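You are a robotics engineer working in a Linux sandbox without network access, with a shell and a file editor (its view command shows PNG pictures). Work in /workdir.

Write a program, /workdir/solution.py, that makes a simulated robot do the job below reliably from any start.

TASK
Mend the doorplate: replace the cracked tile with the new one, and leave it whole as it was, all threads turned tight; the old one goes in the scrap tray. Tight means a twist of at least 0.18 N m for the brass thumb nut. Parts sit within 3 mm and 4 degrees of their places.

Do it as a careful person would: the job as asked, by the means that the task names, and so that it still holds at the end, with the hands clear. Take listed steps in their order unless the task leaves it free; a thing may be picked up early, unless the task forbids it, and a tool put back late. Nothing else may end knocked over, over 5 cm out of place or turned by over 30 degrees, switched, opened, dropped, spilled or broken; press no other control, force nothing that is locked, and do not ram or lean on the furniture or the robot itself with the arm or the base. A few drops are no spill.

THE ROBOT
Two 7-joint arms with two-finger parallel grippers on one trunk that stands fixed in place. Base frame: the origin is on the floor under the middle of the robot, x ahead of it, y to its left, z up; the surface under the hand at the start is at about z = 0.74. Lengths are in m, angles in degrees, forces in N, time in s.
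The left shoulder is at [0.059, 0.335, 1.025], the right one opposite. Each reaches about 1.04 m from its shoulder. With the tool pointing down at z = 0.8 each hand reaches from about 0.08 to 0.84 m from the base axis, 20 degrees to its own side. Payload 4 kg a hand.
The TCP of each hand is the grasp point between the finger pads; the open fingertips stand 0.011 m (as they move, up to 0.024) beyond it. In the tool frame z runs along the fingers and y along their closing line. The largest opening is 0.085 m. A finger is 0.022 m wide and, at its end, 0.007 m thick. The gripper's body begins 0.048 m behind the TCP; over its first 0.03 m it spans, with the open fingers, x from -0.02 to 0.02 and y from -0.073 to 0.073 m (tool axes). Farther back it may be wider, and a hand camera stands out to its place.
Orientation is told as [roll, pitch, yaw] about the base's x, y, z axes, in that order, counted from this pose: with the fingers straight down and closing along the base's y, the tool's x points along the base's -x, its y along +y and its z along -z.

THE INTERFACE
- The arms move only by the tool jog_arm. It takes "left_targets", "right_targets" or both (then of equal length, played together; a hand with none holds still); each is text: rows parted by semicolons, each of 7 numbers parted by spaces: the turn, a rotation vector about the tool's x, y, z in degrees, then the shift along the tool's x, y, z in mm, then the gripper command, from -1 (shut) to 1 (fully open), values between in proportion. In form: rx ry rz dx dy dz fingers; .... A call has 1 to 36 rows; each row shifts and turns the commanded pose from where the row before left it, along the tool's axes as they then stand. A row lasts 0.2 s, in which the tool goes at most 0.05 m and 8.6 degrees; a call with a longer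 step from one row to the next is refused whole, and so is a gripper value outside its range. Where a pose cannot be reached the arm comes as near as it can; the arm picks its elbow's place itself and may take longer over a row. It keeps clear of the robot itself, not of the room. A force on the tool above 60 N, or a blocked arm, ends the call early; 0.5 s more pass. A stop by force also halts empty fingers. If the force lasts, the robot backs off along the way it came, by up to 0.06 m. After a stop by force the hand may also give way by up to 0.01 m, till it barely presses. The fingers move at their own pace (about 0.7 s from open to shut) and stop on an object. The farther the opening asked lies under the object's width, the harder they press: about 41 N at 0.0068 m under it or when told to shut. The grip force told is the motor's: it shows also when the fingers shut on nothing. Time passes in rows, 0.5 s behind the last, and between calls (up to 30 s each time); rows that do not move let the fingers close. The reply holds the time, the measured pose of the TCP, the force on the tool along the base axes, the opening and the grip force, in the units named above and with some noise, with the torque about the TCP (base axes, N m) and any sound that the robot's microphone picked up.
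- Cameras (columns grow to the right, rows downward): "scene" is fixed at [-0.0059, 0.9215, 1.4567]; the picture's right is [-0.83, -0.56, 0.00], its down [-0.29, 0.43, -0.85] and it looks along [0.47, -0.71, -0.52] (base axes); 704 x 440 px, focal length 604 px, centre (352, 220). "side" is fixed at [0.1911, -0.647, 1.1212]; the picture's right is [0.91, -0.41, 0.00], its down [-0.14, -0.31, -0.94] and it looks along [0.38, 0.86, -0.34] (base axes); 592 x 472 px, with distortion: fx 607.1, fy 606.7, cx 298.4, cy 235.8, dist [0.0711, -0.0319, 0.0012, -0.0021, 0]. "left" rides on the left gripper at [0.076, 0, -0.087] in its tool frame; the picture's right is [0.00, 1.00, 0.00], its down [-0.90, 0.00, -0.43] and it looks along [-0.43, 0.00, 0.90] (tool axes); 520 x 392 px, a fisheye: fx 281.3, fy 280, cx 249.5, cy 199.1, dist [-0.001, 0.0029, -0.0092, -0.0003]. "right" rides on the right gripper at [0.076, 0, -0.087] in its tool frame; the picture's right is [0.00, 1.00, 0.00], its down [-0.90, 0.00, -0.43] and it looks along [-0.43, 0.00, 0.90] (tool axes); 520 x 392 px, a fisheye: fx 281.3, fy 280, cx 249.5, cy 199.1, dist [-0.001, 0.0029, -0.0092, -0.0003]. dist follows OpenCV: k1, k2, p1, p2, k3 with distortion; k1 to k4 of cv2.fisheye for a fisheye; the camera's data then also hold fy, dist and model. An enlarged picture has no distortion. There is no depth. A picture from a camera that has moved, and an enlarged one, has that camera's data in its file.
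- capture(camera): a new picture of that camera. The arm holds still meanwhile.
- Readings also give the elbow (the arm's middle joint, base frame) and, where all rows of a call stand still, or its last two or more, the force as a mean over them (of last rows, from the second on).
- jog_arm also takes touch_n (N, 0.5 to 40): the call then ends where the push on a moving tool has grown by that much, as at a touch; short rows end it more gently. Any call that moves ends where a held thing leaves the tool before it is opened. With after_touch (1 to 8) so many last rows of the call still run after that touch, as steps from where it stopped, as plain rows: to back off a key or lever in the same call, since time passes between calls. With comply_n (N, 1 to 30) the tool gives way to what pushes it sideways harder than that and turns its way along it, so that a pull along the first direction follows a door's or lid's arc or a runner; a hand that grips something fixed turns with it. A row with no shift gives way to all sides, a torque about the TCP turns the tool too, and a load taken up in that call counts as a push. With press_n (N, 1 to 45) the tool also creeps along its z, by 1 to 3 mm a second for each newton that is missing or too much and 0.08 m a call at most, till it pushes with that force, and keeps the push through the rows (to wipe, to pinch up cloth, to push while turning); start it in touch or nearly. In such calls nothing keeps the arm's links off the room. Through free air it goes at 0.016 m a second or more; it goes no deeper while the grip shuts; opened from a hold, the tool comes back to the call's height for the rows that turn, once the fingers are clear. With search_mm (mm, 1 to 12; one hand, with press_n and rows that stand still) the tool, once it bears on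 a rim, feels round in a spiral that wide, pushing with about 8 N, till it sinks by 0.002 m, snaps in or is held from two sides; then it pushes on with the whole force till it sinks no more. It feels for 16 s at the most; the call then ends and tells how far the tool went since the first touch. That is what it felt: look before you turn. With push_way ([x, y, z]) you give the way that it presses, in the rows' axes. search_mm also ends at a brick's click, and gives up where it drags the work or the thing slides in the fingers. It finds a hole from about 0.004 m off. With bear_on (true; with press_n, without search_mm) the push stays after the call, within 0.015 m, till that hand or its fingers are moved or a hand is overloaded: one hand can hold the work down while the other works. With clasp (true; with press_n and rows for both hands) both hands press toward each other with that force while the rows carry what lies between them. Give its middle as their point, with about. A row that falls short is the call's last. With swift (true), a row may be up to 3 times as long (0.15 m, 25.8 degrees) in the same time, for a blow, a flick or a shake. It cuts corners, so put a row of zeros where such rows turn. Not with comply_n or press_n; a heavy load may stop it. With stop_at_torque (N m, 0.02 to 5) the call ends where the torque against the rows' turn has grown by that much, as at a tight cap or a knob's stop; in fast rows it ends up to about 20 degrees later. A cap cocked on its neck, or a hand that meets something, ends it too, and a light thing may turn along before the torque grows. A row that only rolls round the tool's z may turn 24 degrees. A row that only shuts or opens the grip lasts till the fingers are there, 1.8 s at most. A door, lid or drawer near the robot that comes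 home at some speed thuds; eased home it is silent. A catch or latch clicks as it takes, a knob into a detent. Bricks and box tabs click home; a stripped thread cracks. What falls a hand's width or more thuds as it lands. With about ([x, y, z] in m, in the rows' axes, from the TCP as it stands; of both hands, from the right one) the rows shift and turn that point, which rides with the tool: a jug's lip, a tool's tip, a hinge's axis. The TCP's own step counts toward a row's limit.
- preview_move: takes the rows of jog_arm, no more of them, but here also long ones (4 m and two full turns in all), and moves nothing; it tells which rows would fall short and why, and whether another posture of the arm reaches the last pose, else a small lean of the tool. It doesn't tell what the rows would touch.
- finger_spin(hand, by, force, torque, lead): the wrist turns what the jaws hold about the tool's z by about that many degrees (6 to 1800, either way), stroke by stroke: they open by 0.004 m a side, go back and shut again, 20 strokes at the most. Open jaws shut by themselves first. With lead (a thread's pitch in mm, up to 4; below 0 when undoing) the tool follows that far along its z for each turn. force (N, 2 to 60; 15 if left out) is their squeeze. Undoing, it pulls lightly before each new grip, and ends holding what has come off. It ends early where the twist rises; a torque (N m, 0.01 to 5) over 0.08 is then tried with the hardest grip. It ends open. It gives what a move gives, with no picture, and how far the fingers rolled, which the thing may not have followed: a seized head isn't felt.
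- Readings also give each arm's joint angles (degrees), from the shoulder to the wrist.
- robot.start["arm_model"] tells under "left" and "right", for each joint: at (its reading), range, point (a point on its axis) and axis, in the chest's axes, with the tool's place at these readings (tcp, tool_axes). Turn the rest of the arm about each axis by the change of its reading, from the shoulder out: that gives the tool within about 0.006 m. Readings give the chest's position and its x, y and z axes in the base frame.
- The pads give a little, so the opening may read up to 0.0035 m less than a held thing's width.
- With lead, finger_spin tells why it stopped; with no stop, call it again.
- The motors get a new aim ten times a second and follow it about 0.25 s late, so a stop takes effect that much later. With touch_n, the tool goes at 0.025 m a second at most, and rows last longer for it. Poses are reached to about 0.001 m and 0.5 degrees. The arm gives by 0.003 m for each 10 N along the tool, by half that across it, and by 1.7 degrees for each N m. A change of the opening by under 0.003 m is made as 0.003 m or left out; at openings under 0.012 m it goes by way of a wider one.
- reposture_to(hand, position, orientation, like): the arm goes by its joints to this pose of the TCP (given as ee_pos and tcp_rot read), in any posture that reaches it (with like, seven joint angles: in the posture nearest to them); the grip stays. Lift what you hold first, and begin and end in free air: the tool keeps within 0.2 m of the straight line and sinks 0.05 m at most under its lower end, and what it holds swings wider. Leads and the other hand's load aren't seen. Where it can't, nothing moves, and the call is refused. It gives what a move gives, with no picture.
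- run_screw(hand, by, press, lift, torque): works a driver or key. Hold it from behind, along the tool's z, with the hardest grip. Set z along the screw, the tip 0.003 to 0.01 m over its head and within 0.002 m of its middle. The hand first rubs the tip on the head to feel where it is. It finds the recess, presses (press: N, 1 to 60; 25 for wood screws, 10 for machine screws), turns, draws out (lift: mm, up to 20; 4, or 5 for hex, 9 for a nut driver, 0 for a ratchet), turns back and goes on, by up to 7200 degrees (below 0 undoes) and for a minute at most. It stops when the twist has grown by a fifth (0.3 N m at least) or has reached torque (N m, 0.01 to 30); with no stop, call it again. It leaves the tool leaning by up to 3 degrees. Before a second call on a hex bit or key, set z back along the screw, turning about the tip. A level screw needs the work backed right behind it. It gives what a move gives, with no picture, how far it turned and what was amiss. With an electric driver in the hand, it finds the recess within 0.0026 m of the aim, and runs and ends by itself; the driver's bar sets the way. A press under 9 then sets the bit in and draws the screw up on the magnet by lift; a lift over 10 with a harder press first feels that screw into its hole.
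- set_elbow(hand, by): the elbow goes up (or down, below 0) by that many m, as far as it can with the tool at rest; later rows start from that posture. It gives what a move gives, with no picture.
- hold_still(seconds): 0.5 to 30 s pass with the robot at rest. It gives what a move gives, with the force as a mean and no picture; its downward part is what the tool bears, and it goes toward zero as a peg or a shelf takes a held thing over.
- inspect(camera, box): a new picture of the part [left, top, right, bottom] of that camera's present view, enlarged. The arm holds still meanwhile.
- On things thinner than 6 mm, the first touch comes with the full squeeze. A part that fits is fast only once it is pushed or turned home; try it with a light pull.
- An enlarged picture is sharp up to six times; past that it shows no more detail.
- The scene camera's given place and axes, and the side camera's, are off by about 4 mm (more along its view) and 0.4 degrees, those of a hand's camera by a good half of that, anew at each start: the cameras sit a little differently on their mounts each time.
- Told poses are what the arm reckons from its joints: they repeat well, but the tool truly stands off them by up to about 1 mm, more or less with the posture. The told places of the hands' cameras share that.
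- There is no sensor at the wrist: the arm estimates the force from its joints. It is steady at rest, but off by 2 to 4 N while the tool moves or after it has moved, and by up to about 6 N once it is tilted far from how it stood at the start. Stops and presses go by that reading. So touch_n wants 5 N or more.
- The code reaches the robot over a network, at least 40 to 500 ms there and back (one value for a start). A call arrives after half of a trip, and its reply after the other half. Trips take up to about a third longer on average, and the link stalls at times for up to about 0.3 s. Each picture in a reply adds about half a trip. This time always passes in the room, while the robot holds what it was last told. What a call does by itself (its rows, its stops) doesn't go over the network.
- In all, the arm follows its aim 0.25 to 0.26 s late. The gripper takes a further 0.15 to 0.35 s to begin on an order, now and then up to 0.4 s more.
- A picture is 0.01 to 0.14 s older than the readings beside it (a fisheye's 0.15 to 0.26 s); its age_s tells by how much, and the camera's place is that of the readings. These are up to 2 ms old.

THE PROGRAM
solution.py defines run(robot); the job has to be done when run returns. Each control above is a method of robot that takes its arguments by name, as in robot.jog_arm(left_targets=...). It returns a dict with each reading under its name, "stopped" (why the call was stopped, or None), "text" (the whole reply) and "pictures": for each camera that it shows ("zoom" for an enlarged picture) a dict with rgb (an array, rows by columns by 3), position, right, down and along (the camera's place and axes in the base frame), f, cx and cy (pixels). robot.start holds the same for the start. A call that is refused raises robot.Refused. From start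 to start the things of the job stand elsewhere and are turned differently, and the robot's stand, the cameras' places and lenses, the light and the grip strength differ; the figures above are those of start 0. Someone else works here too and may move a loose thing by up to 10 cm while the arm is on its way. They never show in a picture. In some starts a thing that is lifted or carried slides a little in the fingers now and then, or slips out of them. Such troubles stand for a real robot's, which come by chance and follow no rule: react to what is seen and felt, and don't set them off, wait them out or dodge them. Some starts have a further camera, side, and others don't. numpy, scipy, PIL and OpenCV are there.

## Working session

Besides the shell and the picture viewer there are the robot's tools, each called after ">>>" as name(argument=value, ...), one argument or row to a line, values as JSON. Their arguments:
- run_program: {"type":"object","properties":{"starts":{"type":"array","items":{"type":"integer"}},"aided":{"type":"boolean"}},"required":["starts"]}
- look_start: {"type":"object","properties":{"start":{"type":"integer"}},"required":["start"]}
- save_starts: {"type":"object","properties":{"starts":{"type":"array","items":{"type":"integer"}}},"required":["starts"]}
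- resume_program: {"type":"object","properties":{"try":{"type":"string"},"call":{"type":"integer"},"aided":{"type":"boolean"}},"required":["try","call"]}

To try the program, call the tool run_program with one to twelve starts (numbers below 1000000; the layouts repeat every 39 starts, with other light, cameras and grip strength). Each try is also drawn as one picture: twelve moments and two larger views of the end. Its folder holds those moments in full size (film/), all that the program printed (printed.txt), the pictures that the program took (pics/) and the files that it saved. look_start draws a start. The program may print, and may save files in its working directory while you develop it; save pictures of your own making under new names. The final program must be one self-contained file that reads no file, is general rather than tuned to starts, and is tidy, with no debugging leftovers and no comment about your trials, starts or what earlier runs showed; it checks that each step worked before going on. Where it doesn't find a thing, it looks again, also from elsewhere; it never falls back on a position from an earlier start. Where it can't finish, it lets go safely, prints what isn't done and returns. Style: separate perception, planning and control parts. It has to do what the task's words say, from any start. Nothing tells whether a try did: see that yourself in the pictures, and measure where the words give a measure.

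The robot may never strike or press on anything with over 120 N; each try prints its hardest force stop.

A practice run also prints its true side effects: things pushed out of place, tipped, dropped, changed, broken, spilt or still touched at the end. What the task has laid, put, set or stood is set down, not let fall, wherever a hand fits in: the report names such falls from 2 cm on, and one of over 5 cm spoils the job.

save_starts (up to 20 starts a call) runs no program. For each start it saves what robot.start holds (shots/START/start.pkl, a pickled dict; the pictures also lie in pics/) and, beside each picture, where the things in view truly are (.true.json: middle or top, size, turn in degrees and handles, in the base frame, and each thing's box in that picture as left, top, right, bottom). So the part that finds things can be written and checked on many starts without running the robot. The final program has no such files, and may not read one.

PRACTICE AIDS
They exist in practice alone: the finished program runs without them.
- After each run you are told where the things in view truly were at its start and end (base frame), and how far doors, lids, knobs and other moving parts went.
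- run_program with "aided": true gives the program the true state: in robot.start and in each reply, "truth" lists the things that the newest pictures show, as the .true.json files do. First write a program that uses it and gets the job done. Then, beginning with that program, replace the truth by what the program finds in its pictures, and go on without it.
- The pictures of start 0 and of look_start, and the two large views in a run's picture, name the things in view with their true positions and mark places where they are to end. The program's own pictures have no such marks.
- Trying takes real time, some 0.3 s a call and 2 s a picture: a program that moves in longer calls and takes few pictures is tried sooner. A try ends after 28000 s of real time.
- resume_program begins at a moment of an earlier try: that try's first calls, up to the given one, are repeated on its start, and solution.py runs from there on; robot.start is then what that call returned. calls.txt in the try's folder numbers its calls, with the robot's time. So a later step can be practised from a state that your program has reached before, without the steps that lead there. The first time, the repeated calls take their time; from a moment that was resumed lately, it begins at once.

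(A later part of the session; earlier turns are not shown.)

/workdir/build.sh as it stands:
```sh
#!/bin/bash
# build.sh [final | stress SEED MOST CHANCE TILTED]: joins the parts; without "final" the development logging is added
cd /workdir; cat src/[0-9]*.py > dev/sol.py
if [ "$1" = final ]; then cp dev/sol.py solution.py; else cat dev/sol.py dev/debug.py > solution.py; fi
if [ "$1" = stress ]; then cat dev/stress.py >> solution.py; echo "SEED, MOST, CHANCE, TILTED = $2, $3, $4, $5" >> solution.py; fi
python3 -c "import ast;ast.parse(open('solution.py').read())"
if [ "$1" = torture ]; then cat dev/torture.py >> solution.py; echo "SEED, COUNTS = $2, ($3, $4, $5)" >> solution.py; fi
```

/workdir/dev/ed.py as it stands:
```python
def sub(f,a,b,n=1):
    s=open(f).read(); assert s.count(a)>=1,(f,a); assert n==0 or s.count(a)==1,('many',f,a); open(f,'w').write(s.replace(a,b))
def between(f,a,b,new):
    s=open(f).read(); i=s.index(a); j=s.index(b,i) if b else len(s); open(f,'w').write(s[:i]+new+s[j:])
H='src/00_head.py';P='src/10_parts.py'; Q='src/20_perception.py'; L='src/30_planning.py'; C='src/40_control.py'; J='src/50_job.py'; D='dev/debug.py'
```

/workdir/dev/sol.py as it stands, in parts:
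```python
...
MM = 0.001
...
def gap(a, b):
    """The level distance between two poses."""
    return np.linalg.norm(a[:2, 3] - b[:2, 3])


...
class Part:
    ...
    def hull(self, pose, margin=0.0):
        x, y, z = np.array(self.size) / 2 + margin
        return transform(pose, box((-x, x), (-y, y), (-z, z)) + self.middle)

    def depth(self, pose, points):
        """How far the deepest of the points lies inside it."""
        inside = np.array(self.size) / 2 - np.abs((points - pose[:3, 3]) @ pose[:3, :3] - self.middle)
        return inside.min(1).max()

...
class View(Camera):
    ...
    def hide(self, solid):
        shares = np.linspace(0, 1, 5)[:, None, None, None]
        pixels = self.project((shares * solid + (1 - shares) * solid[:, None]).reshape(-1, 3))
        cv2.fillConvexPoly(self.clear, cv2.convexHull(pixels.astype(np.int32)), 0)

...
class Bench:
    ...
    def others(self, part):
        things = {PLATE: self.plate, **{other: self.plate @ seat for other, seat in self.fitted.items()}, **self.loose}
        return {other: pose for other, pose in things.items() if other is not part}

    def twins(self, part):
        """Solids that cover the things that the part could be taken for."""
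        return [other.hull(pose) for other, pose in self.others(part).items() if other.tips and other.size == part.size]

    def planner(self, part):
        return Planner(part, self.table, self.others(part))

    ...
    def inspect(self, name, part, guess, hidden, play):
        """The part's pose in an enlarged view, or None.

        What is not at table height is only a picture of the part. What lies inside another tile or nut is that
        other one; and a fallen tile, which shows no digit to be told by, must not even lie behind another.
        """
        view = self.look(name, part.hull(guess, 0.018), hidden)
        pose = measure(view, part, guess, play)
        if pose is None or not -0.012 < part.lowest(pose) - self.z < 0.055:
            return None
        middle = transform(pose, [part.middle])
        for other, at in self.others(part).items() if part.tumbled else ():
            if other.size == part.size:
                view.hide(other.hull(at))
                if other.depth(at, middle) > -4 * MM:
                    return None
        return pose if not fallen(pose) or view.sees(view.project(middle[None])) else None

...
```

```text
truly, at the start (base frame, m): doorplate back middle [0.568, -0.002, 0.762], turned -92.0 degrees; new tile middle [0.651, -0.203, 0.754], turned 51.0 degrees; number five tile middle [0.569, 0.047, 0.758], turned -92.0 degrees; number three tile middle [0.566, -0.051, 0.758], turned -92.0 degrees; tile frame middle [0.568, -0.002, 0.769], turned -92.0 degrees; brass thumb nut middle [0.571, 0.089, 0.78], turned -92.0 degrees; brass thumb nut middle [0.565, -0.093, 0.78], turned -92.0 degrees; cracked tile middle [0.568, -0.002, 0.758], turned -92.0 degrees; scrap tray top [0.635, 0.268, 0.744], turned -84.0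 degrees; scrap tray middle [0.635, 0.268, 0.752], turned -84.0 degrees; tile board middle [0.673, -0.347, 0.748], turned -90.0 degrees; doorplate leaflet middle [0.879, 0.04, 0.873], turned -93.0 degrees
truly, at the end (base frame, m): doorplate back middle [0.568, -0.002, 0.762], turned -92.0 degrees; new tile middle [0.651, -0.203, 0.754], turned 51.0 degrees; number five tile middle [0.569, 0.047, 0.758], turned -92.0 degrees; number three tile middle [0.566, -0.051, 0.758], turned -92.0 degrees; tile frame middle [0.568, -0.002, 0.769], turned -92.0 degrees; brass thumb nut middle [0.571, 0.089, 0.78], turned -92.0 degrees; brass thumb nut middle [0.565, -0.093, 0.78], turned -92.0 degrees; cracked tile middle [0.568, -0.002, 0.758], turned -92.0 degrees; scrap tray top [0.635, 0.268, 0.744], turned -84.0 degrees; scrap tray middle [0.635, 0.268, 0.752], turned -84.0 degrees; tile board middle [0.673, -0.347, 0.748], turned -90.0 degrees; doorplate leaflet middle [0.879, 0.04, 0.873], turned -93.0 degrees
Traceback (most recent call last):
  File "solution.py", line 1980, in run
    t = _time.time(); _run(_Robot(robot)); _p('end'); print('sim %.0f s, real %.0f s, tucks %d' % (_S['t'], _time.time() - t, _S.get('tucks', 0)))
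                      ~~~~^^^^^^^^^^^^^^^
  File "solution.py", line 1898, in run
    job.perform(steps[0][1])
    ~~~~~~~~~~~^^^^^^^^^^^^^
  File "solution.py", line 1643, in perform
    step()
    ~~~~^^
  File "solution.py", line 2027, in f
    try: step()
         ~~~~^^
  File "solution.py", line 1652, in survey
    bench.plate = PLATE.levelled(next(bench.search(PLATE)), bench.z)
                                 ~~~~^^^^^^^^^^^^^^^^^^^^^
  File "solution.py", line 1385, in search
    yield from upright_first(pose for name in sweeps()
  File "solution.py", line 691, in upright_first
    for pose in poses:
                ^^^^^
  File "solution.py", line 1386, in <genexpr>
    for pose in self.scan(name, part, *WORK_AREA, heights, hidden, play))
                ~~~~~~~~~^^^^^^^^^^^^^^^^^^^^^^^^^^^^^^^^^^^^^^^^^^^^^^^
  File "solution.py", line 1369, in scan
    for _, guess in sorted((hit for hit in found if hit[0] > 0.28), key=promise, reverse=True)[:4]:
                    ~~~~~~^^^^^^^^^^^^^^^^^^^^^^^^^^^^^^^^^^^^^^^^^^^^^^^^^^^^^^^^^^^^^^^^^^^^
  File "solution.py", line 1364, in promise
    known = any(gap(hit[1], at) < 0.012 for other, at in self.others(part).items() if other.size == part.size)
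                                                         ~~~~~~~~~~~^^^^^^
  File "solution.py", line 1296, in others
    things = {PLATE: self.plate, **{other: self.plate @ seat for other, seat in self.fitted.items()}, **self.loose}
                                           ~~~~~~~~~~~^~~~~~
ValueError: matmul: Input operand 0 does not have enough dimensions (has 0, gufunc core with signature (n?,k),(k,m?)->(n?,m?) requires 1)

start 18: the program crashed; ended at 2 s after 2 calls; force stops 0; side effects: none; picture: runs/030_start18/film.png
truly, at the start (base frame, m): doorplate back middle [0.579, -0.13, 0.762], turned -96.0 degrees; new tile middle [0.564, -0.358, 0.752], turned -139.0 degrees; number five tile middle [0.584, -0.081, 0.758], turned -96.0 degrees; number three tile middle [0.574, -0.179, 0.758], turned -96.0 degrees; tile frame middle [0.579, -0.13, 0.769], turned -96.0 degrees; brass thumb nut middle [0.589, -0.04, 0.78], turned -96.0 degrees; brass thumb nut middle [0.569, -0.221, 0.78], turned -96.0 degrees; cracked tile middle [0.579, -0.13, 0.758], turned -96.0 degrees; scrap tray top [0.648, 0.133, 0.744], turned -104.0 degrees; scrap tray middle [0.648, 0.133, 0.752], turned -104.0 degrees; tile board middle [0.673, -0.447, 0.748], turned -90.0 degrees; doorplate leaflet middle [0.893, -0.049, 0.873], turned -80.0 degrees
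truly, at the end (base frame, m): doorplate back middle [0.579, -0.13, 0.762], turned -96.0 degrees; new tile middle [0.564, -0.358, 0.752], turned -139.0 degrees; number five tile middle [0.584, -0.081, 0.758], turned -96.0 degrees; number three tile middle [0.574, -0.179, 0.758], turned -96.0 degrees; tile frame middle [0.579, -0.13, 0.769], turned -96.0 degrees; brass thumb nut middle [0.589, -0.04, 0.78], turned -96.0 degrees; brass thumb nut middle [0.569, -0.221, 0.78], turned -96.0 degrees; cracked tile middle [0.579, -0.13, 0.758], turned -96.0 degrees; scrap tray top [0.648, 0.133, 0.744], turned -104.0 degrees; scrap tray middle [0.648, 0.133, 0.752], turned -104.0 degrees; tile board middle [0.673, -0.447, 0.748], turned -90.0 degrees; doorplate leaflet middle [0.893, -0.049, 0.873], turned -80.0 degrees
Traceback (most recent call last):
  File "solution.py", line 1980, in run
    t = _time.time(); _run(_Robot(robot)); _p('end'); print('sim %.0f s, real %.0f s, tucks %d' % (_S['t'], _time.time() - t, _S.get('tucks', 0)))
                      ~~~~^^^^^^^^^^^^^^^
  File "solution.py", line 1898, in run
    job.perform(steps[0][1])
    ~~~~~~~~~~~^^^^^^^^^^^^^
  File "solution.py", line 1643, in perform
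    step()
    ~~~~^^
  File "solution.py", line 2027, in f
    try: step()
         ~~~~^^
  File "solution.py", line 1652, in survey
    bench.plate = PLATE.levelled(next(bench.search(PLATE)), bench.z)
                                 ~~~~^^^^^^^^^^^^^^^^^^^^^
  File "solution.py", line 1385, in search
    yield from upright_first(pose for name in sweeps()
  File "solution.py", line 691, in upright_first
    for pose in poses:
                ^^^^^
  File "solution.py", line 1386, in <genexpr>
    for pose in self.scan(name, part, *WORK_AREA, heights, hidden, play))
                ~~~~~~~~~^^^^^^^^^^^^^^^^^^^^^^^^^^^^^^^^^^^^^^^^^^^^^^^
  File "solution.py", line 1369, in scan
    for _, guess in sorted((hit for hit in found if hit[0] > 0.28), key=promise, reverse=True)[:4]:
                    ~~~~~~^^^^^^^^^^^^^^^^^^^^^^^^^^^^^^^^^^^^^^^^^^^^^^^^^^^^^^^^^^^^^^^^^^^^
  File "solution.py", line 1364, in promise
    known = any(gap(hit[1], at) < 0.012 for other, at in self.others(part).items() if other.size == part.size)
                                                         ~~~~~~~~~~~^^^^^^
  File "solution.py", line 1296, in others
    things = {PLATE: self.plate, **{other: self.plate @ seat for other, seat in self.fitted.items()}, **self.loose}
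                                           ~~~~~~~~~~~^~~~~~
ValueError: matmul: Input operand 0 does not have enough dimensions (has 0, gufunc core with signature (n?,k),(k,m?)->(n?,m?) requires 1)

start 21: the program crashed; ended at 2 s after 2 calls; force stops 0; side effects: none; picture: runs/030_start21/film.png
truly, at the start (base frame, m): doorplate back middle [0.398, -0.084, 0.762], turned -81.0 degrees; new tile middle [0.478, -0.349, 0.754], turned 33.0 degrees; number five tile middle [0.391, -0.036, 0.758], turned -81.0 degrees; number three tile middle [0.406, -0.133, 0.758], turned -81.0 degrees; tile frame middle [0.398, -0.084, 0.769], turned -81.0 degrees; brass thumb nut middle [0.385, 0.006, 0.78], turned -81.0 degrees; brass thumb nut middle [0.412, -0.174, 0.78], turned -81.0 degrees; cracked tile middle [0.398, -0.084, 0.758], turned -81.0 degrees; scrap tray top [0.543, 0.185, 0.744], turned -84.0 degrees; scrap tray middle [0.543, 0.185, 0.752], turned -84.0 degrees; doorplate leaflet middle [0.746, -0.004, 0.873], turned -93.0 degrees; tile board middle [0.564, -0.413, 0.748], turned -100.0 degrees
truly, at the end (base frame, m): doorplate back middle [0.398, -0.084, 0.762], turned -81.0 degrees; new tile middle [0.478, -0.349, 0.754], turned 33.0 degrees; number five tile middle [0.391, -0.036, 0.758], turned -81.0 degrees; number three tile middle [0.406, -0.133, 0.758], turned -81.0 degrees; tile frame middle [0.398, -0.084, 0.769], turned -81.0 degrees; brass thumb nut middle [0.385, 0.006, 0.78], turned -81.0 degrees; brass thumb nut middle [0.412, -0.174, 0.78], turned -81.0 degrees; cracked tile middle [0.398, -0.084, 0.758], turned -81.0 degrees; scrap tray top [0.543, 0.185, 0.744], turned -84.0 degrees; scrap tray middle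 [0.543, 0.185, 0.752], turned -84.0 degrees; doorplate leaflet middle [0.746, -0.004, 0.873], turned -93.0 degrees; tile board middle [0.564, -0.413, 0.748], turned -100.0 degrees
Traceback (most recent call last):
  File "solution.py", line 1980, in run
    t = _time.time(); _run(_Robot(robot)); _p('end'); print('sim %.0f s, real %.0f s, tucks %d' % (_S['t'], _time.time() - t, _S.get('tucks', 0)))
                      ~~~~^^^^^^^^^^^^^^^
  File "solution.py", line 1898, in run
    job.perform(steps[0][1])
    ~~~~~~~~~~~^^^^^^^^^^^^^
  File "solution.py", line 1643, in perform
    step()
    ~~~~^^
  File "solution.py", line 2027, in f
    try: step()
         ~~~~^^
  File "solution.py", line 1652, in survey
    bench.plate = PLATE.levelled(next(bench.search(PLATE)), bench.z)
                                 ~~~~^^^^^^^^^^^^^^^^^^^^^
  File "solution.py", line 1385, in search
    yield from upright_first(pose for name in sweeps()
  File "solution.py", line 691, in upright_first
    for pose in poses:
                ^^^^^
  File "solution.py", line 1386, in <genexpr>
    for pose in self.scan(name, part, *WORK_AREA, heights, hidden, play))
                ~~~~~~~~~^^^^^^^^^^^^^^^^^^^^^^^^^^^^^^^^^^^^^^^^^^^^^^^
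  File "solution.py", line 1369, in scan
    for _, guess in sorted((hit for hit in found if hit[0] > 0.28), key=promise, reverse=True)[:4]:
                    ~~~~~~^^^^^^^^^^^^^^^^^^^^^^^^^^^^^^^^^^^^^^^^^^^^^^^^^^^^^^^^^^^^^^^^^^^^
  File "solution.py", line 1364, in promise
    known = any(gap(hit[1], at) < 0.012 for other, at in self.others(part).items() if other.size == part.size)
                                                         ~~~~~~~~~~~^^^^^^
  File "solution.py", line 1296, in others
    things = {PLATE: self.plate, **{other: self.plate @ seat for other, seat in self.fitted.items()}, **self.loose}
                                           ~~~~~~~~~~~^~~~~~
ValueError: matmul: Input operand 0 does not have enough dimensions (has 0, gufunc core with signature (n?,k),(k,m?)->(n?,m?) requires 1)

start 1: the program crashed; ended at 2 s after 3 calls; force stops 0; side effects: none; picture: runs/030_start1/film.png
truly, at the start (base frame, m): doorplate back middle [0.711, -0.111, 0.762], turned -27.0 degrees; new tile middle [0.934, -0.142, 0.754], turned 155.0 degrees; number five tile middle [0.668, -0.089, 0.758], turned -27.0 degrees; number three tile middle [0.755, -0.134, 0.758], turned -27.0 degrees; tile frame middle [0.711, -0.111, 0.769], turned -27.0 degrees; brass thumb nut middle [0.63, -0.07, 0.78], turned -27.0 degrees; brass thumb nut middle [0.792, -0.153, 0.78], turned -27.0 degrees; cracked tile middle [0.711, -0.111, 0.758], turned -27.0 degrees; scrap tray top [0.601, 0.183, 0.744], turned -45.0 degrees; scrap tray middle [0.601, 0.183, 0.752], turned -45.0 degrees
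truly, at the end (base frame, m): doorplate back middle [0.711, -0.111, 0.762], turned -27.0 degrees; new tile middle [0.934, -0.142, 0.754], turned 155.0 degrees; number five tile middle [0.668, -0.089, 0.758], turned -27.0 degrees; number three tile middle [0.755, -0.134, 0.758], turned -27.0 degrees; tile frame middle [0.711, -0.111, 0.769], turned -27.0 degrees; brass thumb nut middle [0.63, -0.07, 0.78], turned -27.0 degrees; brass thumb nut middle [0.792, -0.153, 0.78], turned -27.0 degrees; cracked tile middle [0.711, -0.111, 0.758], turned -27.0 degrees; scrap tray top [0.601, 0.183, 0.744], turned -45.0 degrees; scrap tray middle [0.601, 0.183, 0.752], turned -45.0 degrees
Traceback (most recent call last):
  File "solution.py", line 1980, in run
    t = _time.time(); _run(_Robot(robot)); _p('end'); print('sim %.0f s, real %.0f s, tucks %d' % (_S['t'], _time.time() - t, _S.get('tucks', 0)))
                      ~~~~^^^^^^^^^^^^^^^
  File "solution.py", line 1898, in run
    job.perform(steps[0][1])
    ~~~~~~~~~~~^^^^^^^^^^^^^
  File "solution.py", line 1643, in perform
    step()
    ~~~~^^
  File "solution.py", line 2027, in f
    try: step()
         ~~~~^^
  File "solution.py", line 1652, in survey
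    bench.plate = PLATE.levelled(next(bench.search(PLATE)), bench.z)
                                 ~~~~^^^^^^^^^^^^^^^^^^^^^
  File "solution.py", line 1385, in search
    yield from upright_first(pose for name in sweeps()
  File "solution.py", line 691, in upright_first
    for pose in poses:
                ^^^^^
  File "solution.py", line 1386, in <genexpr>
    for pose in self.scan(name, part, *WORK_AREA, heights, hidden, play))
                ~~~~~~~~~^^^^^^^^^^^^^^^^^^^^^^^^^^^^^^^^^^^^^^^^^^^^^^^
  File "solution.py", line 1369, in scan
    for _, guess in sorted((hit for hit in found if hit[0] > 0.28), key=promise, reverse=True)[:4]:
                    ~~~~~~^^^^^^^^^^^^^^^^^^^^^^^^^^^^^^^^^^^^^^^^^^^^^^^^^^^^^^^^^^^^^^^^^^^^
  File "solution.py", line 1364, in promise
    known = any(gap(hit[1], at) < 0.012 for other, at in self.others(part).items() if other.size == part.size)
                                                         ~~~~~~~~~~~^^^^^^
  File "solution.py", line 1296, in others
    things = {PLATE: self.plate, **{other: self.plate @ seat for other, seat in self.fitted.items()}, **self.loose}
                                           ~~~~~~~~~~~^~~~~~
ValueError: matmul: Input operand 0 does not have enough dimensions (has 0, gufunc core with signature (n?,k),(k,m?)->(n?,m?) requires 1)

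start 19: the program crashed; ended at 2 s after 2 calls; force stops 0; side effects: none; picture: runs/030_start19/film.png
truly, at the start (base frame, m): doorplate back middle [0.674, -0.106, 0.762], turned -70.0 degrees; new tile middle [0.693, -0.397, 0.754], turned -65.0 degrees; number five tile middle [0.658, -0.06, 0.758], turned -70.0 degrees; number three tile middle [0.691, -0.152, 0.758], turned -70.0 degrees; tile frame middle [0.674, -0.106, 0.769], turned -70.0 degrees; brass thumb nut middle [0.643, -0.02, 0.78], turned -70.0 degrees; brass thumb nut middle [0.706, -0.191, 0.78], turned -70.0 degrees; cracked tile middle [0.674, -0.106, 0.758], turned -70.0 degrees; scrap tray top [0.701, 0.161, 0.744], turned -121.0 degrees; scrap tray middle [0.701, 0.161, 0.752], turned -121.0 degrees; tile board middle [0.716, -0.454, 0.748], turned -90.0 degrees
truly, at the end (base frame, m): doorplate back middle [0.674, -0.106, 0.762], turned -70.0 degrees; new tile middle [0.693, -0.397, 0.754], turned -65.0 degrees; number five tile middle [0.658, -0.06, 0.758], turned -70.0 degrees; number three tile middle [0.691, -0.152, 0.758], turned -70.0 degrees; tile frame middle [0.674, -0.106, 0.769], turned -70.0 degrees; brass thumb nut middle [0.643, -0.02, 0.78], turned -70.0 degrees; brass thumb nut middle [0.706, -0.191, 0.78], turned -70.0 degrees; cracked tile middle [0.674, -0.106, 0.758], turned -70.0 degrees; scrap tray top [0.701, 0.161, 0.744], turned -121.0 degrees; scrap tray middle [0.701, 0.161, 0.752], turned -121.0 degrees; tile board middle [0.716, -0.454, 0.748], turned -90.0 degrees
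Traceback (most recent call last):
  File "solution.py", line 1980, in run
    t = _time.time(); _run(_Robot(robot)); _p('end'); print('sim %.0f s, real %.0f s, tucks %d' % (_S['t'], _time.time() - t, _S.get('tucks', 0)))
                      ~~~~^^^^^^^^^^^^^^^
  File "solution.py", line 1898, in run
    job.perform(steps[0][1])
    ~~~~~~~~~~~^^^^^^^^^^^^^
  File "solution.py", line 1643, in perform
    step()
    ~~~~^^
  File "solution.py", line 2027, in f
    try: step()
         ~~~~^^
  File "solution.py", line 1652, in survey
    bench.plate = PLATE.levelled(next(bench.search(PLATE)), bench.z)
                                 ~~~~^^^^^^^^^^^^^^^^^^^^^
  File "solution.py", line 1385, in search
    yield from upright_first(pose for name in sweeps()
  File "solution.py", line 691, in upright_first
    for pose in poses:
                ^^^^^
  File "solution.py", line 1386, in <genexpr>
    for pose in self.scan(name, part, *WORK_AREA, heights, hidden, play))
                ~~~~~~~~~^^^^^^^^^^^^^^^^^^^^^^^^^^^^^^^^^^^^^^^^^^^^^^^
  File "solution.py", line 1369, in scan
    for _, guess in sorted((hit for hit in found if hit[0] > 0.28), key=promise, reverse=True)[:4]:
                    ~~~~~~^^^^^^^^^^^^^^^^^^^^^^^^^^^^^^^^^^^^^^^^^^^^^^^^^^^^^^^^^^^^^^^^^^^^
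  File "solution.py", line 1364, in promise
    known = any(gap(hit[1], at) < 0.012 for other, at in self.others(part).items() if other.size == part.size)
                                                         ~~~~~~~~~~~^^^^^^
  File "solution.py", line 1296, in others
    things = {PLATE: self.plate, **{other: self.plate @ seat for other, seat in self.fitted.items()}, **self.loose}
                                           ~~~~~~~~~~~^~~~~~
ValueError: matmul: Input operand 0 does not have enough dimensions (has 0, gufunc core with signature (n?,k),(k,m?)->(n?,m?) requires 1)

start 22: the program crashed; ended at 2 s after 2 calls; force stops 0; side effects: none; picture: runs/030_start22/film.png
truly, at the start (base frame, m): doorplate back middle [0.547, -0.023, 0.762], turned -89.0 degrees; new tile middle [0.475, -0.301, 0.752], turned 89.0 degrees; number five tile middle [0.547, 0.026, 0.758], turned -89.0 degrees; number three tile middle [0.548, -0.072, 0.758], turned -89.0 degrees; tile frame middle [0.547, -0.023, 0.769], turned -89.0 degrees; brass thumb nut middle [0.546, 0.068, 0.78], turned -89.0 degrees; brass thumb nut middle [0.549, -0.114, 0.78], turned -89.0 degrees; cracked tile middle [0.547, -0.023, 0.758], turned -89.0 degrees; scrap tray top [0.546, 0.263, 0.744], turned -106.0 degrees; scrap tray middle [0.546, 0.263, 0.752], turned -106.0 degrees; tile board middle [0.584, -0.371, 0.748], turned -90.0 degrees; doorplate leaflet middle [0.771, 0.036, 0.873], turned -99.0 degrees
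truly, at the end (base frame, m): doorplate back middle [0.547, -0.023, 0.762], turned -89.0 degrees; new tile middle [0.475, -0.301, 0.752], turned 89.0 degrees; number five tile middle [0.547, 0.026, 0.758], turned -89.0 degrees; number three tile middle [0.548, -0.072, 0.758], turned -89.0 degrees; tile frame middle [0.547, -0.023, 0.769], turned -89.0 degrees; brass thumb nut middle [0.546, 0.068, 0.78], turned -89.0 degrees; brass thumb nut middle [0.549, -0.114, 0.78], turned -89.0 degrees; cracked tile middle [0.547, -0.023, 0.758], turned -89.0 degrees; scrap tray top [0.546, 0.263, 0.744], turned -106.0 degrees; scrap tray middle [0.546, 0.263, 0.752], turned -106.0 degrees; tile board middle [0.584, -0.371, 0.748], turned -90.0 degrees; doorplate leaflet middle [0.771, 0.036, 0.873], turned -99.0 degrees
Traceback (most recent call last):
  File "solution.py", line 1980, in run
    t = _time.time(); _run(_Robot(robot)); _p('end'); print('sim %.0f s, real %.0f s, tucks %d' % (_S['t'], _time.time() - t, _S.get('tucks', 0)))
                      ~~~~^^^^^^^^^^^^^^^
  File "solution.py", line 1898, in run
    job.perform(steps[0][1])
    ~~~~~~~~~~~^^^^^^^^^^^^^
  File "solution.py", line 1643, in perform
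    step()
    ~~~~^^
  File "solution.py", line 2027, in f
    try: step()
         ~~~~^^
  File "solution.py", line 1652, in survey
    bench.plate = PLATE.levelled(next(bench.search(PLATE)), bench.z)
                                 ~~~~^^^^^^^^^^^^^^^^^^^^^
  File "solution.py", line 1385, in search
    yield from upright_first(pose for name in sweeps()
  File "solution.py", line 691, in upright_first
    for pose in poses:
                ^^^^^
  File "solution.py", line 1386, in <genexpr>
    for pose in self.scan(name, part, *WORK_AREA, heights, hidden, play))
                ~~~~~~~~~^^^^^^^^^^^^^^^^^^^^^^^^^^^^^^^^^^^^^^^^^^^^^^^
  File "solution.py", line 1369, in scan
    for _, guess in sorted((hit for hit in found if hit[0] > 0.28), key=promise, reverse=True)[:4]:
                    ~~~~~~^^^^^^^^^^^^^^^^^^^^^^^^^^^^^^^^^^^^^^^^^^^^^^^^^^^^^^^^^^^^^^^^^^^^
  File "solution.py", line 1364, in promise
    known = any(gap(hit[1], at) < 0.012 for other, at in self.others(part).items() if other.size == part.size)
                                                         ~~~~~~~~~~~^^^^^^
  File "solution.py", line 1296, in others
    things = {PLATE: self.plate, **{other: self.plate @ seat for other, seat in self.fitted.items()}, **self.loose}
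                                           ~~~~~~~~~~~^~~~~~
ValueError: matmul: Input operand 0 does not have enough dimensions (has 0, gufunc core with signature (n?,k),(k,m?)->(n?,m?) requires 1)

start 5: the program crashed; ended at 1 s after 2 calls; force stops 0; side effects: none; picture: runs/030_start5/film.png
truly, at the start (base frame, m): doorplate back middle [0.548, -0.117, 0.762], turned -114.0 degrees; new tile middle [0.538, -0.378, 0.752], turned -77.0 degrees; number five tile middle [0.567, -0.072, 0.758], turned -114.0 degrees; number three tile middle [0.528, -0.162, 0.758], turned -114.0 degrees; tile frame middle [0.548, -0.117, 0.769], turned -114.0 degrees; brass thumb nut middle [0.584, -0.034, 0.78], turned -114.0 degrees; brass thumb nut middle [0.511, -0.2, 0.78], turned -114.0 degrees; cracked tile middle [0.548, -0.117, 0.758], turned -114.0 degrees; scrap tray top [0.595, 0.159, 0.744], turned -86.0 degrees; tile board middle [0.631, -0.463, 0.748], turned -99.0 degrees; scrap tray middle [0.595, 0.159, 0.752], turned -86.0 degrees; doorplate leaflet middle [0.776, -0.076, 0.873], turned -88.0 degrees
truly, at the end (base frame, m): doorplate back middle [0.548, -0.117, 0.762], turned -114.0 degrees; new tile middle [0.538, -0.378, 0.752], turned -77.0 degrees; number five tile middle [0.567, -0.072, 0.758], turned -114.0 degrees; number three tile middle [0.528, -0.162, 0.758], turned -114.0 degrees; tile frame middle [0.548, -0.117, 0.769], turned -114.0 degrees; brass thumb nut middle [0.584, -0.034, 0.78], turned -114.0 degrees; brass thumb nut middle [0.511, -0.2, 0.78], turned -114.0 degrees; cracked tile middle [0.548, -0.117, 0.758], turned -114.0 degrees; scrap tray top [0.595, 0.159, 0.744], turned -86.0 degrees; tile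 board middle [0.631, -0.463, 0.748], turned -99.0 degrees; scrap tray middle [0.595, 0.159, 0.752], turned -86.0 degrees; doorplate leaflet middle [0.776, -0.076, 0.873], turned -88.0 degrees
Traceback (most recent call last):
  File "solution.py", line 1980, in run
    t = _time.time(); _run(_Robot(robot)); _p('end'); print('sim %.0f s, real %.0f s, tucks %d' % (_S['t'], _time.time() - t, _S.get('tucks', 0)))
                      ~~~~^^^^^^^^^^^^^^^
  File "solution.py", line 1898, in run
    job.perform(steps[0][1])
    ~~~~~~~~~~~^^^^^^^^^^^^^
  File "solution.py", line 1643, in perform
    step()
    ~~~~^^
  File "solution.py", line 2027, in f
    try: step()
         ~~~~^^
  File "solution.py", line 1652, in survey
    bench.plate = PLATE.levelled(next(bench.search(PLATE)), bench.z)
                                 ~~~~^^^^^^^^^^^^^^^^^^^^^
  File "solution.py", line 1385, in search
    yield from upright_first(pose for name in sweeps()
  File "solution.py", line 691, in upright_first
    for pose in poses:
                ^^^^^
  File "solution.py", line 1386, in <genexpr>
    for pose in self.scan(name, part, *WORK_AREA, heights, hidden, play))
                ~~~~~~~~~^^^^^^^^^^^^^^^^^^^^^^^^^^^^^^^^^^^^^^^^^^^^^^^
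  File "solution.py", line 1369, in scan
    for _, guess in sorted((hit for hit in found if hit[0] > 0.28), key=promise, reverse=True)[:4]:
                    ~~~~~~^^^^^^^^^^^^^^^^^^^^^^^^^^^^^^^^^^^^^^^^^^^^^^^^^^^^^^^^^^^^^^^^^^^^
  File "solution.py", line 1364, in promise
    known = any(gap(hit[1], at) < 0.012 for other, at in self.others(part).items() if other.size == part.size)
                                                         ~~~~~~~~~~~^^^^^^
  File "solution.py", line 1296, in others
    things = {PLATE: self.plate, **{other: self.plate @ seat for other, seat in self.fitted.items()}, **self.loose}
                                           ~~~~~~~~~~~^~~~~~
ValueError: matmul: Input operand 0 does not have enough dimensions (has 0, gufunc core with signature (n?,k),(k,m?)->(n?,m?) requires 1)

start 9: the program crashed; ended at 2 s after 2 calls; force stops 0; side effects: none; picture: runs/030_start9/film.png
truly, at the start (base frame, m): doorplate back middle [0.384, -0.018, 0.762], turned -87.0 degrees; new tile middle [0.569, -0.301, 0.754], turned -50.0 degrees; number five tile middle [0.381, 0.031, 0.758], turned -87.0 degrees; number three tile middle [0.386, -0.066, 0.758], turned -87.0 degrees; tile frame middle [0.384, -0.018, 0.769], turned -87.0 degrees; brass thumb nut middle [0.379, 0.073, 0.78], turned -87.0 degrees; brass thumb nut middle [0.389, -0.108, 0.78], turned -87.0 degrees; cracked tile middle [0.384, -0.018, 0.758], turned -87.0 degrees; scrap tray top [0.536, 0.265, 0.744], turned -113.0 degrees; tile board middle [0.573, -0.347, 0.748], turned -90.0 degrees; scrap tray middle [0.536, 0.265, 0.752], turned -113.0 degrees; doorplate leaflet middle [0.795, 0.043, 0.873], turned -83.0 degrees
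truly, at the end (base frame, m): doorplate back middle [0.384, -0.018, 0.762], turned -87.0 degrees; new tile middle [0.569, -0.301, 0.754], turned -50.0 degrees; number five tile middle [0.381, 0.031, 0.758], turned -87.0 degrees; number three tile middle [0.386, -0.066, 0.758], turned -87.0 degrees; tile frame middle [0.384, -0.018, 0.769], turned -87.0 degrees; brass thumb nut middle [0.379, 0.073, 0.78], turned -87.0 degrees; brass thumb nut middle [0.389, -0.108, 0.78], turned -87.0 degrees; cracked tile middle [0.384, -0.018, 0.758], turned -87.0 degrees; scrap tray top [0.536, 0.265, 0.744], turned -113.0 degrees; tile board middle [0.573, -0.347, 0.748], turned -90.0 degrees; scrap tray middle [0.536, 0.265, 0.752], turned -113.0 degrees; doorplate leaflet middle [0.795, 0.043, 0.873], turned -83.0 degrees
Traceback (most recent call last):
  File "solution.py", line 1980, in run
    t = _time.time(); _run(_Robot(robot)); _p('end'); print('sim %.0f s, real %.0f s, tucks %d' % (_S['t'], _time.time() - t, _S.get('tucks', 0)))
                      ~~~~^^^^^^^^^^^^^^^
  File "solution.py", line 1898, in run
    job.perform(steps[0][1])
    ~~~~~~~~~~~^^^^^^^^^^^^^
  File "solution.py", line 1643, in perform
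    step()
    ~~~~^^
  File "solution.py", line 2027, in f
    try: step()
         ~~~~^^
  File "solution.py", line 1652, in survey
    bench.plate = PLATE.levelled(next(bench.search(PLATE)), bench.z)
                                 ~~~~^^^^^^^^^^^^^^^^^^^^^
  File "solution.py", line 1385, in search
    yield from upright_first(pose for name in sweeps()
  File "solution.py", line 691, in upright_first
    for pose in poses:
                ^^^^^
  File "solution.py", line 1386, in <genexpr>
    for pose in self.scan(name, part, *WORK_AREA, heights, hidden, play))
                ~~~~~~~~~^^^^^^^^^^^^^^^^^^^^^^^^^^^^^^^^^^^^^^^^^^^^^^^
  File "solution.py", line 1369, in scan
    for _, guess in sorted((hit for hit in found if hit[0] > 0.28), key=promise, reverse=True)[:4]:
                    ~~~~~~^^^^^^^^^^^^^^^^^^^^^^^^^^^^^^^^^^^^^^^^^^^^^^^^^^^^^^^^^^^^^^^^^^^^
  File "solution.py", line 1364, in promise
    known = any(gap(hit[1], at) < 0.012 for other, at in self.others(part).items() if other.size == part.size)
                                                         ~~~~~~~~~~~^^^^^^
  File "solution.py", line 1296, in others
    things = {PLATE: self.plate, **{other: self.plate @ seat for other, seat in self.fitted.items()}, **self.loose}
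                                           ~~~~~~~~~~~^~~~~~
ValueError: matmul: Input operand 0 does not have enough dimensions (has 0, gufunc core with signature (n?,k),(k,m?)->(n?,m?) requires 1)

start 30: the program crashed; ended at 1 s after 2 calls; force stops 0; side effects: none; picture: runs/030_start30/film.png
truly, at the start (base frame, m): doorplate back middle [0.693, -0.151, 0.762], turned -45.0 degrees; new tile middle [0.917, -0.163, 0.754], turned 103.0 degrees; number five tile middle [0.658, -0.116, 0.758], turned -45.0 degrees; number three tile middle [0.728, -0.185, 0.758], turned -45.0 degrees; tile frame middle [0.693, -0.151, 0.769], turned -45.0 degrees; brass thumb nut middle [0.629, -0.087, 0.78], turned -45.0 degrees; brass thumb nut middle [0.758, -0.215, 0.78], turned -45.0 degrees; cracked tile middle [0.693, -0.151, 0.758], turned -45.0 degrees; scrap tray top [0.594, 0.202, 0.744], turned -47.0 degrees; scrap tray middle [0.594, 0.202, 0.752], turned -47.0 degrees; doorplate leaflet middle [0.888, 0.145, 0.873], turned -45.0 degrees
truly, at the end (base frame, m): doorplate back middle [0.693, -0.151, 0.762], turned -45.0 degrees; new tile middle [0.917, -0.163, 0.754], turned 103.0 degrees; number five tile middle [0.658, -0.116, 0.758], turned -45.0 degrees; number three tile middle [0.728, -0.185, 0.758], turned -45.0 degrees; tile frame middle [0.693, -0.151, 0.769], turned -45.0 degrees; brass thumb nut middle [0.629, -0.087, 0.78], turned -45.0 degrees; brass thumb nut middle [0.758, -0.215, 0.78], turned -45.0 degrees; cracked tile middle [0.693, -0.151, 0.758], turned -45.0 degrees; scrap tray top [0.594, 0.202, 0.744], turned -47.0 degrees; scrap tray middle [0.594, 0.202, 0.752], turned -47.0 degrees; doorplate leaflet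 middle [0.888, 0.145, 0.873], turned -45.0 degrees
Traceback (most recent call last):
  File "solution.py", line 1980, in run
    t = _time.time(); _run(_Robot(robot)); _p('end'); print('sim %.0f s, real %.0f s, tucks %d' % (_S['t'], _time.time() - t, _S.get('tucks', 0)))
                      ~~~~^^^^^^^^^^^^^^^
  File "solution.py", line 1898, in run
    job.perform(steps[0][1])
    ~~~~~~~~~~~^^^^^^^^^^^^^
  File "solution.py", line 1643, in perform
    step()
    ~~~~^^
  File "solution.py", line 2027, in f
    try: step()
         ~~~~^^
  File "solution.py", line 1652, in survey
    bench.plate = PLATE.levelled(next(bench.search(PLATE)), bench.z)
                                 ~~~~^^^^^^^^^^^^^^^^^^^^^
  File "solution.py", line 1385, in search
    yield from upright_first(pose for name in sweeps()
  File "solution.py", line 691, in upright_first
    for pose in poses:
                ^^^^^
  File "solution.py", line 1386, in <genexpr>
    for pose in self.scan(name, part, *WORK_AREA, heights, hidden, play))
                ~~~~~~~~~^^^^^^^^^^^^^^^^^^^^^^^^^^^^^^^^^^^^^^^^^^^^^^^
  File "solution.py", line 1369, in scan
    for _, guess in sorted((hit for hit in found if hit[0] > 0.28), key=promise, reverse=True)[:4]:
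                    ~~~~~~^^^^^^^^^^^^^^^^^^^^^^^^^^^^^^^^^^^^^^^^^^^^^^^^^^^^^^^^^^^^^^^^^^^^
  File "solution.py", line 1364, in promise
    known = any(gap(hit[1], at) < 0.012 for other, at in self.others(part).items() if other.size == part.size)
                                                         ~~~~~~~~~~~^^^^^^
  File "solution.py", line 1296, in others
    things = {PLATE: self.plate, **{other: self.plate @ seat for other, seat in self.fitted.items()}, **self.loose}
                                           ~~~~~~~~~~~^~~~~~
ValueError: matmul: Input operand 0 does not have enough dimensions (has 0, gufunc core with signature (n?,k),(k,m?)->(n?,m?) requires 1)
```

```bash
cd /workdir; python3 - <<'EOF'
import sys; sys.path.insert(0,'dev')
from ed import *
between(J,"    def twins(self, part):","    def planner(",'''    def lookalikes(self, part):
        """The other tiles, or the other nuts, with their poses."""
        return [(other, pose) for other, pose in self.others(part).items() if other.size == part.size] if part.tips else []

    def twins(self, part):
        """Solids that cover the things that the part could be taken for."""
        return [other.hull(pose) for other, pose in self.lookalikes(part) if other.tips]

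''')
sub(J,"""        return [(other, pose) for other, pose in self.others(part).items() if other.size == part.size] if part.tips else []
""","""        others = self.others(part) if part.tumbled else {}
        return [(other, pose) for other, pose in others.items() if other.size == part.size]
""")
sub(J,"""        for other, at in self.others(part).items() if part.tumbled else ():
            if other.size == part.size:
                view.hide(other.hull(at))
                if other.depth(at, middle) > -4 * MM:
                    return None
""","""        for other, at in self.lookalikes(part):
            view.hide(other.hull(at))
            if other.depth(at, middle) > -4 * MM:
                return None
""")
sub(J,"""            known = any(gap(hit[1], at) < 0.012 for other, at in self.others(part).items() if other.size == part.size)
            return not known, hit[0]
""","""            score, guess = hit
            return all(gap(guess, at) > 0.012 for _, at in self.lookalikes(part)), score
""")
EOF
./build.sh torture 5 3 3 4; awk 'length>120' src/*.py
```

```text
(no output)
```

>>> run_program(
  starts=[38],
  aided=true,
)

```text
start 38: the program ran to its end; ended at 1125 s after 618 calls; force stops 0; side effects: none; picture: runs/031_start38/film.png
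truly, at the start (base frame, m): doorplate back middle [0.527, -0.037, 0.762], turned -53.0 degrees; new tile middle [0.574, -0.295, 0.753], turned 177.0 degrees; number five tile middle [0.498, 0.002, 0.758], turned -53.0 degrees; number three tile middle [0.556, -0.077, 0.758], turned -53.0 degrees; tile frame middle [0.527, -0.037, 0.769], turned -53.0 degrees; brass thumb nut middle [0.473, 0.036, 0.78], turned -53.0 degrees; brass thumb nut middle [0.581, -0.11, 0.78], turned -53.0 degrees; cracked tile middle [0.527, -0.037, 0.758], turned -53.0 degrees; scrap tray top [0.656, 0.258, 0.744], turned -101.0 degrees; tile board middle [0.673, -0.347, 0.748], turned -90.0 degrees; scrap tray middle [0.656, 0.258, 0.752], turned -101.0 degrees; doorplate leaflet middle [0.885, 0.06, 0.873], turned -82.0 degrees
truly, at the end (base frame, m): doorplate back middle [0.527, -0.037, 0.762], turned -52.0 degrees; new tile middle [0.6, 0.047, 0.746], turned -40.0 degrees; number five tile middle [0.496, 0.002, 0.758], turned -52.0 degrees; number three tile middle [0.556, -0.076, 0.758], turned -51.0 degrees; tile frame middle [0.455, -0.122, 0.744], turned -50.0 degrees; brass thumb nut middle [0.55, 0.095, 0.747], turned -152.0 degrees; brass thumb nut middle [0.647, -0.037, 0.747], turned -143.0 degrees; cracked tile middle [0.657, 0.258, 0.75], turned -52.0 degrees; scrap tray top [0.656, 0.258, 0.744], turned -101.0 degrees; green plaque middle [0.221, -0.75, 0.957], turned -180.0 degrees; scrap tray middle [0.656, 0.258, 0.752], turned -101.0 degrees; tile board middle [0.673, -0.347, 0.748], turned -90.0 degrees
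The doorplate is mended.
sim 1125 s, real 1443 s, tucks 0
```

```bash
cd /workdir; grep -h "DONE DROP\|TRI \|BLOCKED\|ELBOW\|RECOVERED" runs/031_start38/log.txt | grep -v "for practice" | cut -c1-150 | head -30
```

```text
 239.0 c108   TRI 1 0.73 from mid [527.6  62.6 753.4] low 739.3 up[4.7 5.3 7. ] foot y-131.7 t[ 33.2 -29.6]   TRUTH brass t err [0.6 0.6 2.4] tilt 44
 322.2 c147 DONE DROP left thumb nut in 121 s newtile:z753/t19 numberf:z758/t0 numbert:z758/t0 tilefra:z769/t0 brassth:z747/t0 brassth:z780/t0 cracked
 369.8 c177   TRI 2 0.79 from mid [501.1  38.6 775.4] low 764.3 up[-3.2 -0.   9.5] foot y-80.1 t[  0.3 -18.9]   TRUTH brass t err [ 5.1 -0.4 -4.6] til
 409.0 c197 DONE DROP left thumb nut in 87 s newtile:z753/t19 numberf:z758/t0 numbert:z758/t0 tilefra:z769/t0 brassth:z747/t0 brassth:z780/t0 cracked:
 449.1 c220   TRI 3 0.72 from mid [503.6  59.2 754.6] low 746.2 up[ 0.3  0.6 10. ] foot y-83.0 t[-3.5  2. ]   TRUTH brass t err [-2.4 -3.8 -8.4] tilt 
 490.3 c241 DONE DROP left thumb nut in 81 s newtile:z753/t19 numberf:z758/t0 numbert:z758/t0 tilefra:z769/t0 brassth:z747/t0 brassth:z780/t0 cracked:
 722.5 c355 DONE DROP tile frame in 61 s newtile:z753/t19 numberf:z758/t0 numbert:z758/t0 tilefra:z744/t0 brassth:z747/t0 brassth:z747/t0 cracked:z758
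 773.9 c391 DONE DROP tile frame in 51 s newtile:z753/t19 numberf:z758/t0 numbert:z758/t0 tilefra:z744/t0 brassth:z747/t0 brassth:z747/t0 cracked:z758
 829.8 c429 DONE DROP tile frame in 56 s newtile:z753/t19 numberf:z758/t0 numbert:z758/t0 tilefra:z744/t0 brassth:z747/t0 brassth:z747/t0 cracked:z758
 947.0 c500 DONE DROP new tile in 68 s newtile:z746/t0 numberf:z758/t0 numbert:z758/t0 tilefra:z744/t0 brassth:z747/t0 brassth:z747/t0 cracked:z750/t0
1010.3 c545 DONE DROP new tile in 63 s newtile:z746/t0 numberf:z758/t0 numbert:z758/t0 tilefra:z744/t0 brassth:z747/t0 brassth:z747/t0 cracked:z750/t0
1033.6 c562 DONE DROP new tile in 23 s newtile:z746/t0 numberf:z758/t0 numbert:z758/t0 tilefra:z744/t0 brassth:z747/t0 brassth:z747/t0 cracked:z750/t0
1112.6 c612 DONE DROP new tile in 79 s newtile:z746/t0 numberf:z758/t0 numbert:z758/t0 tilefra:z744/t0 brassth:z747/t0 brassth:z747/t0 cracked:z750/t0
```

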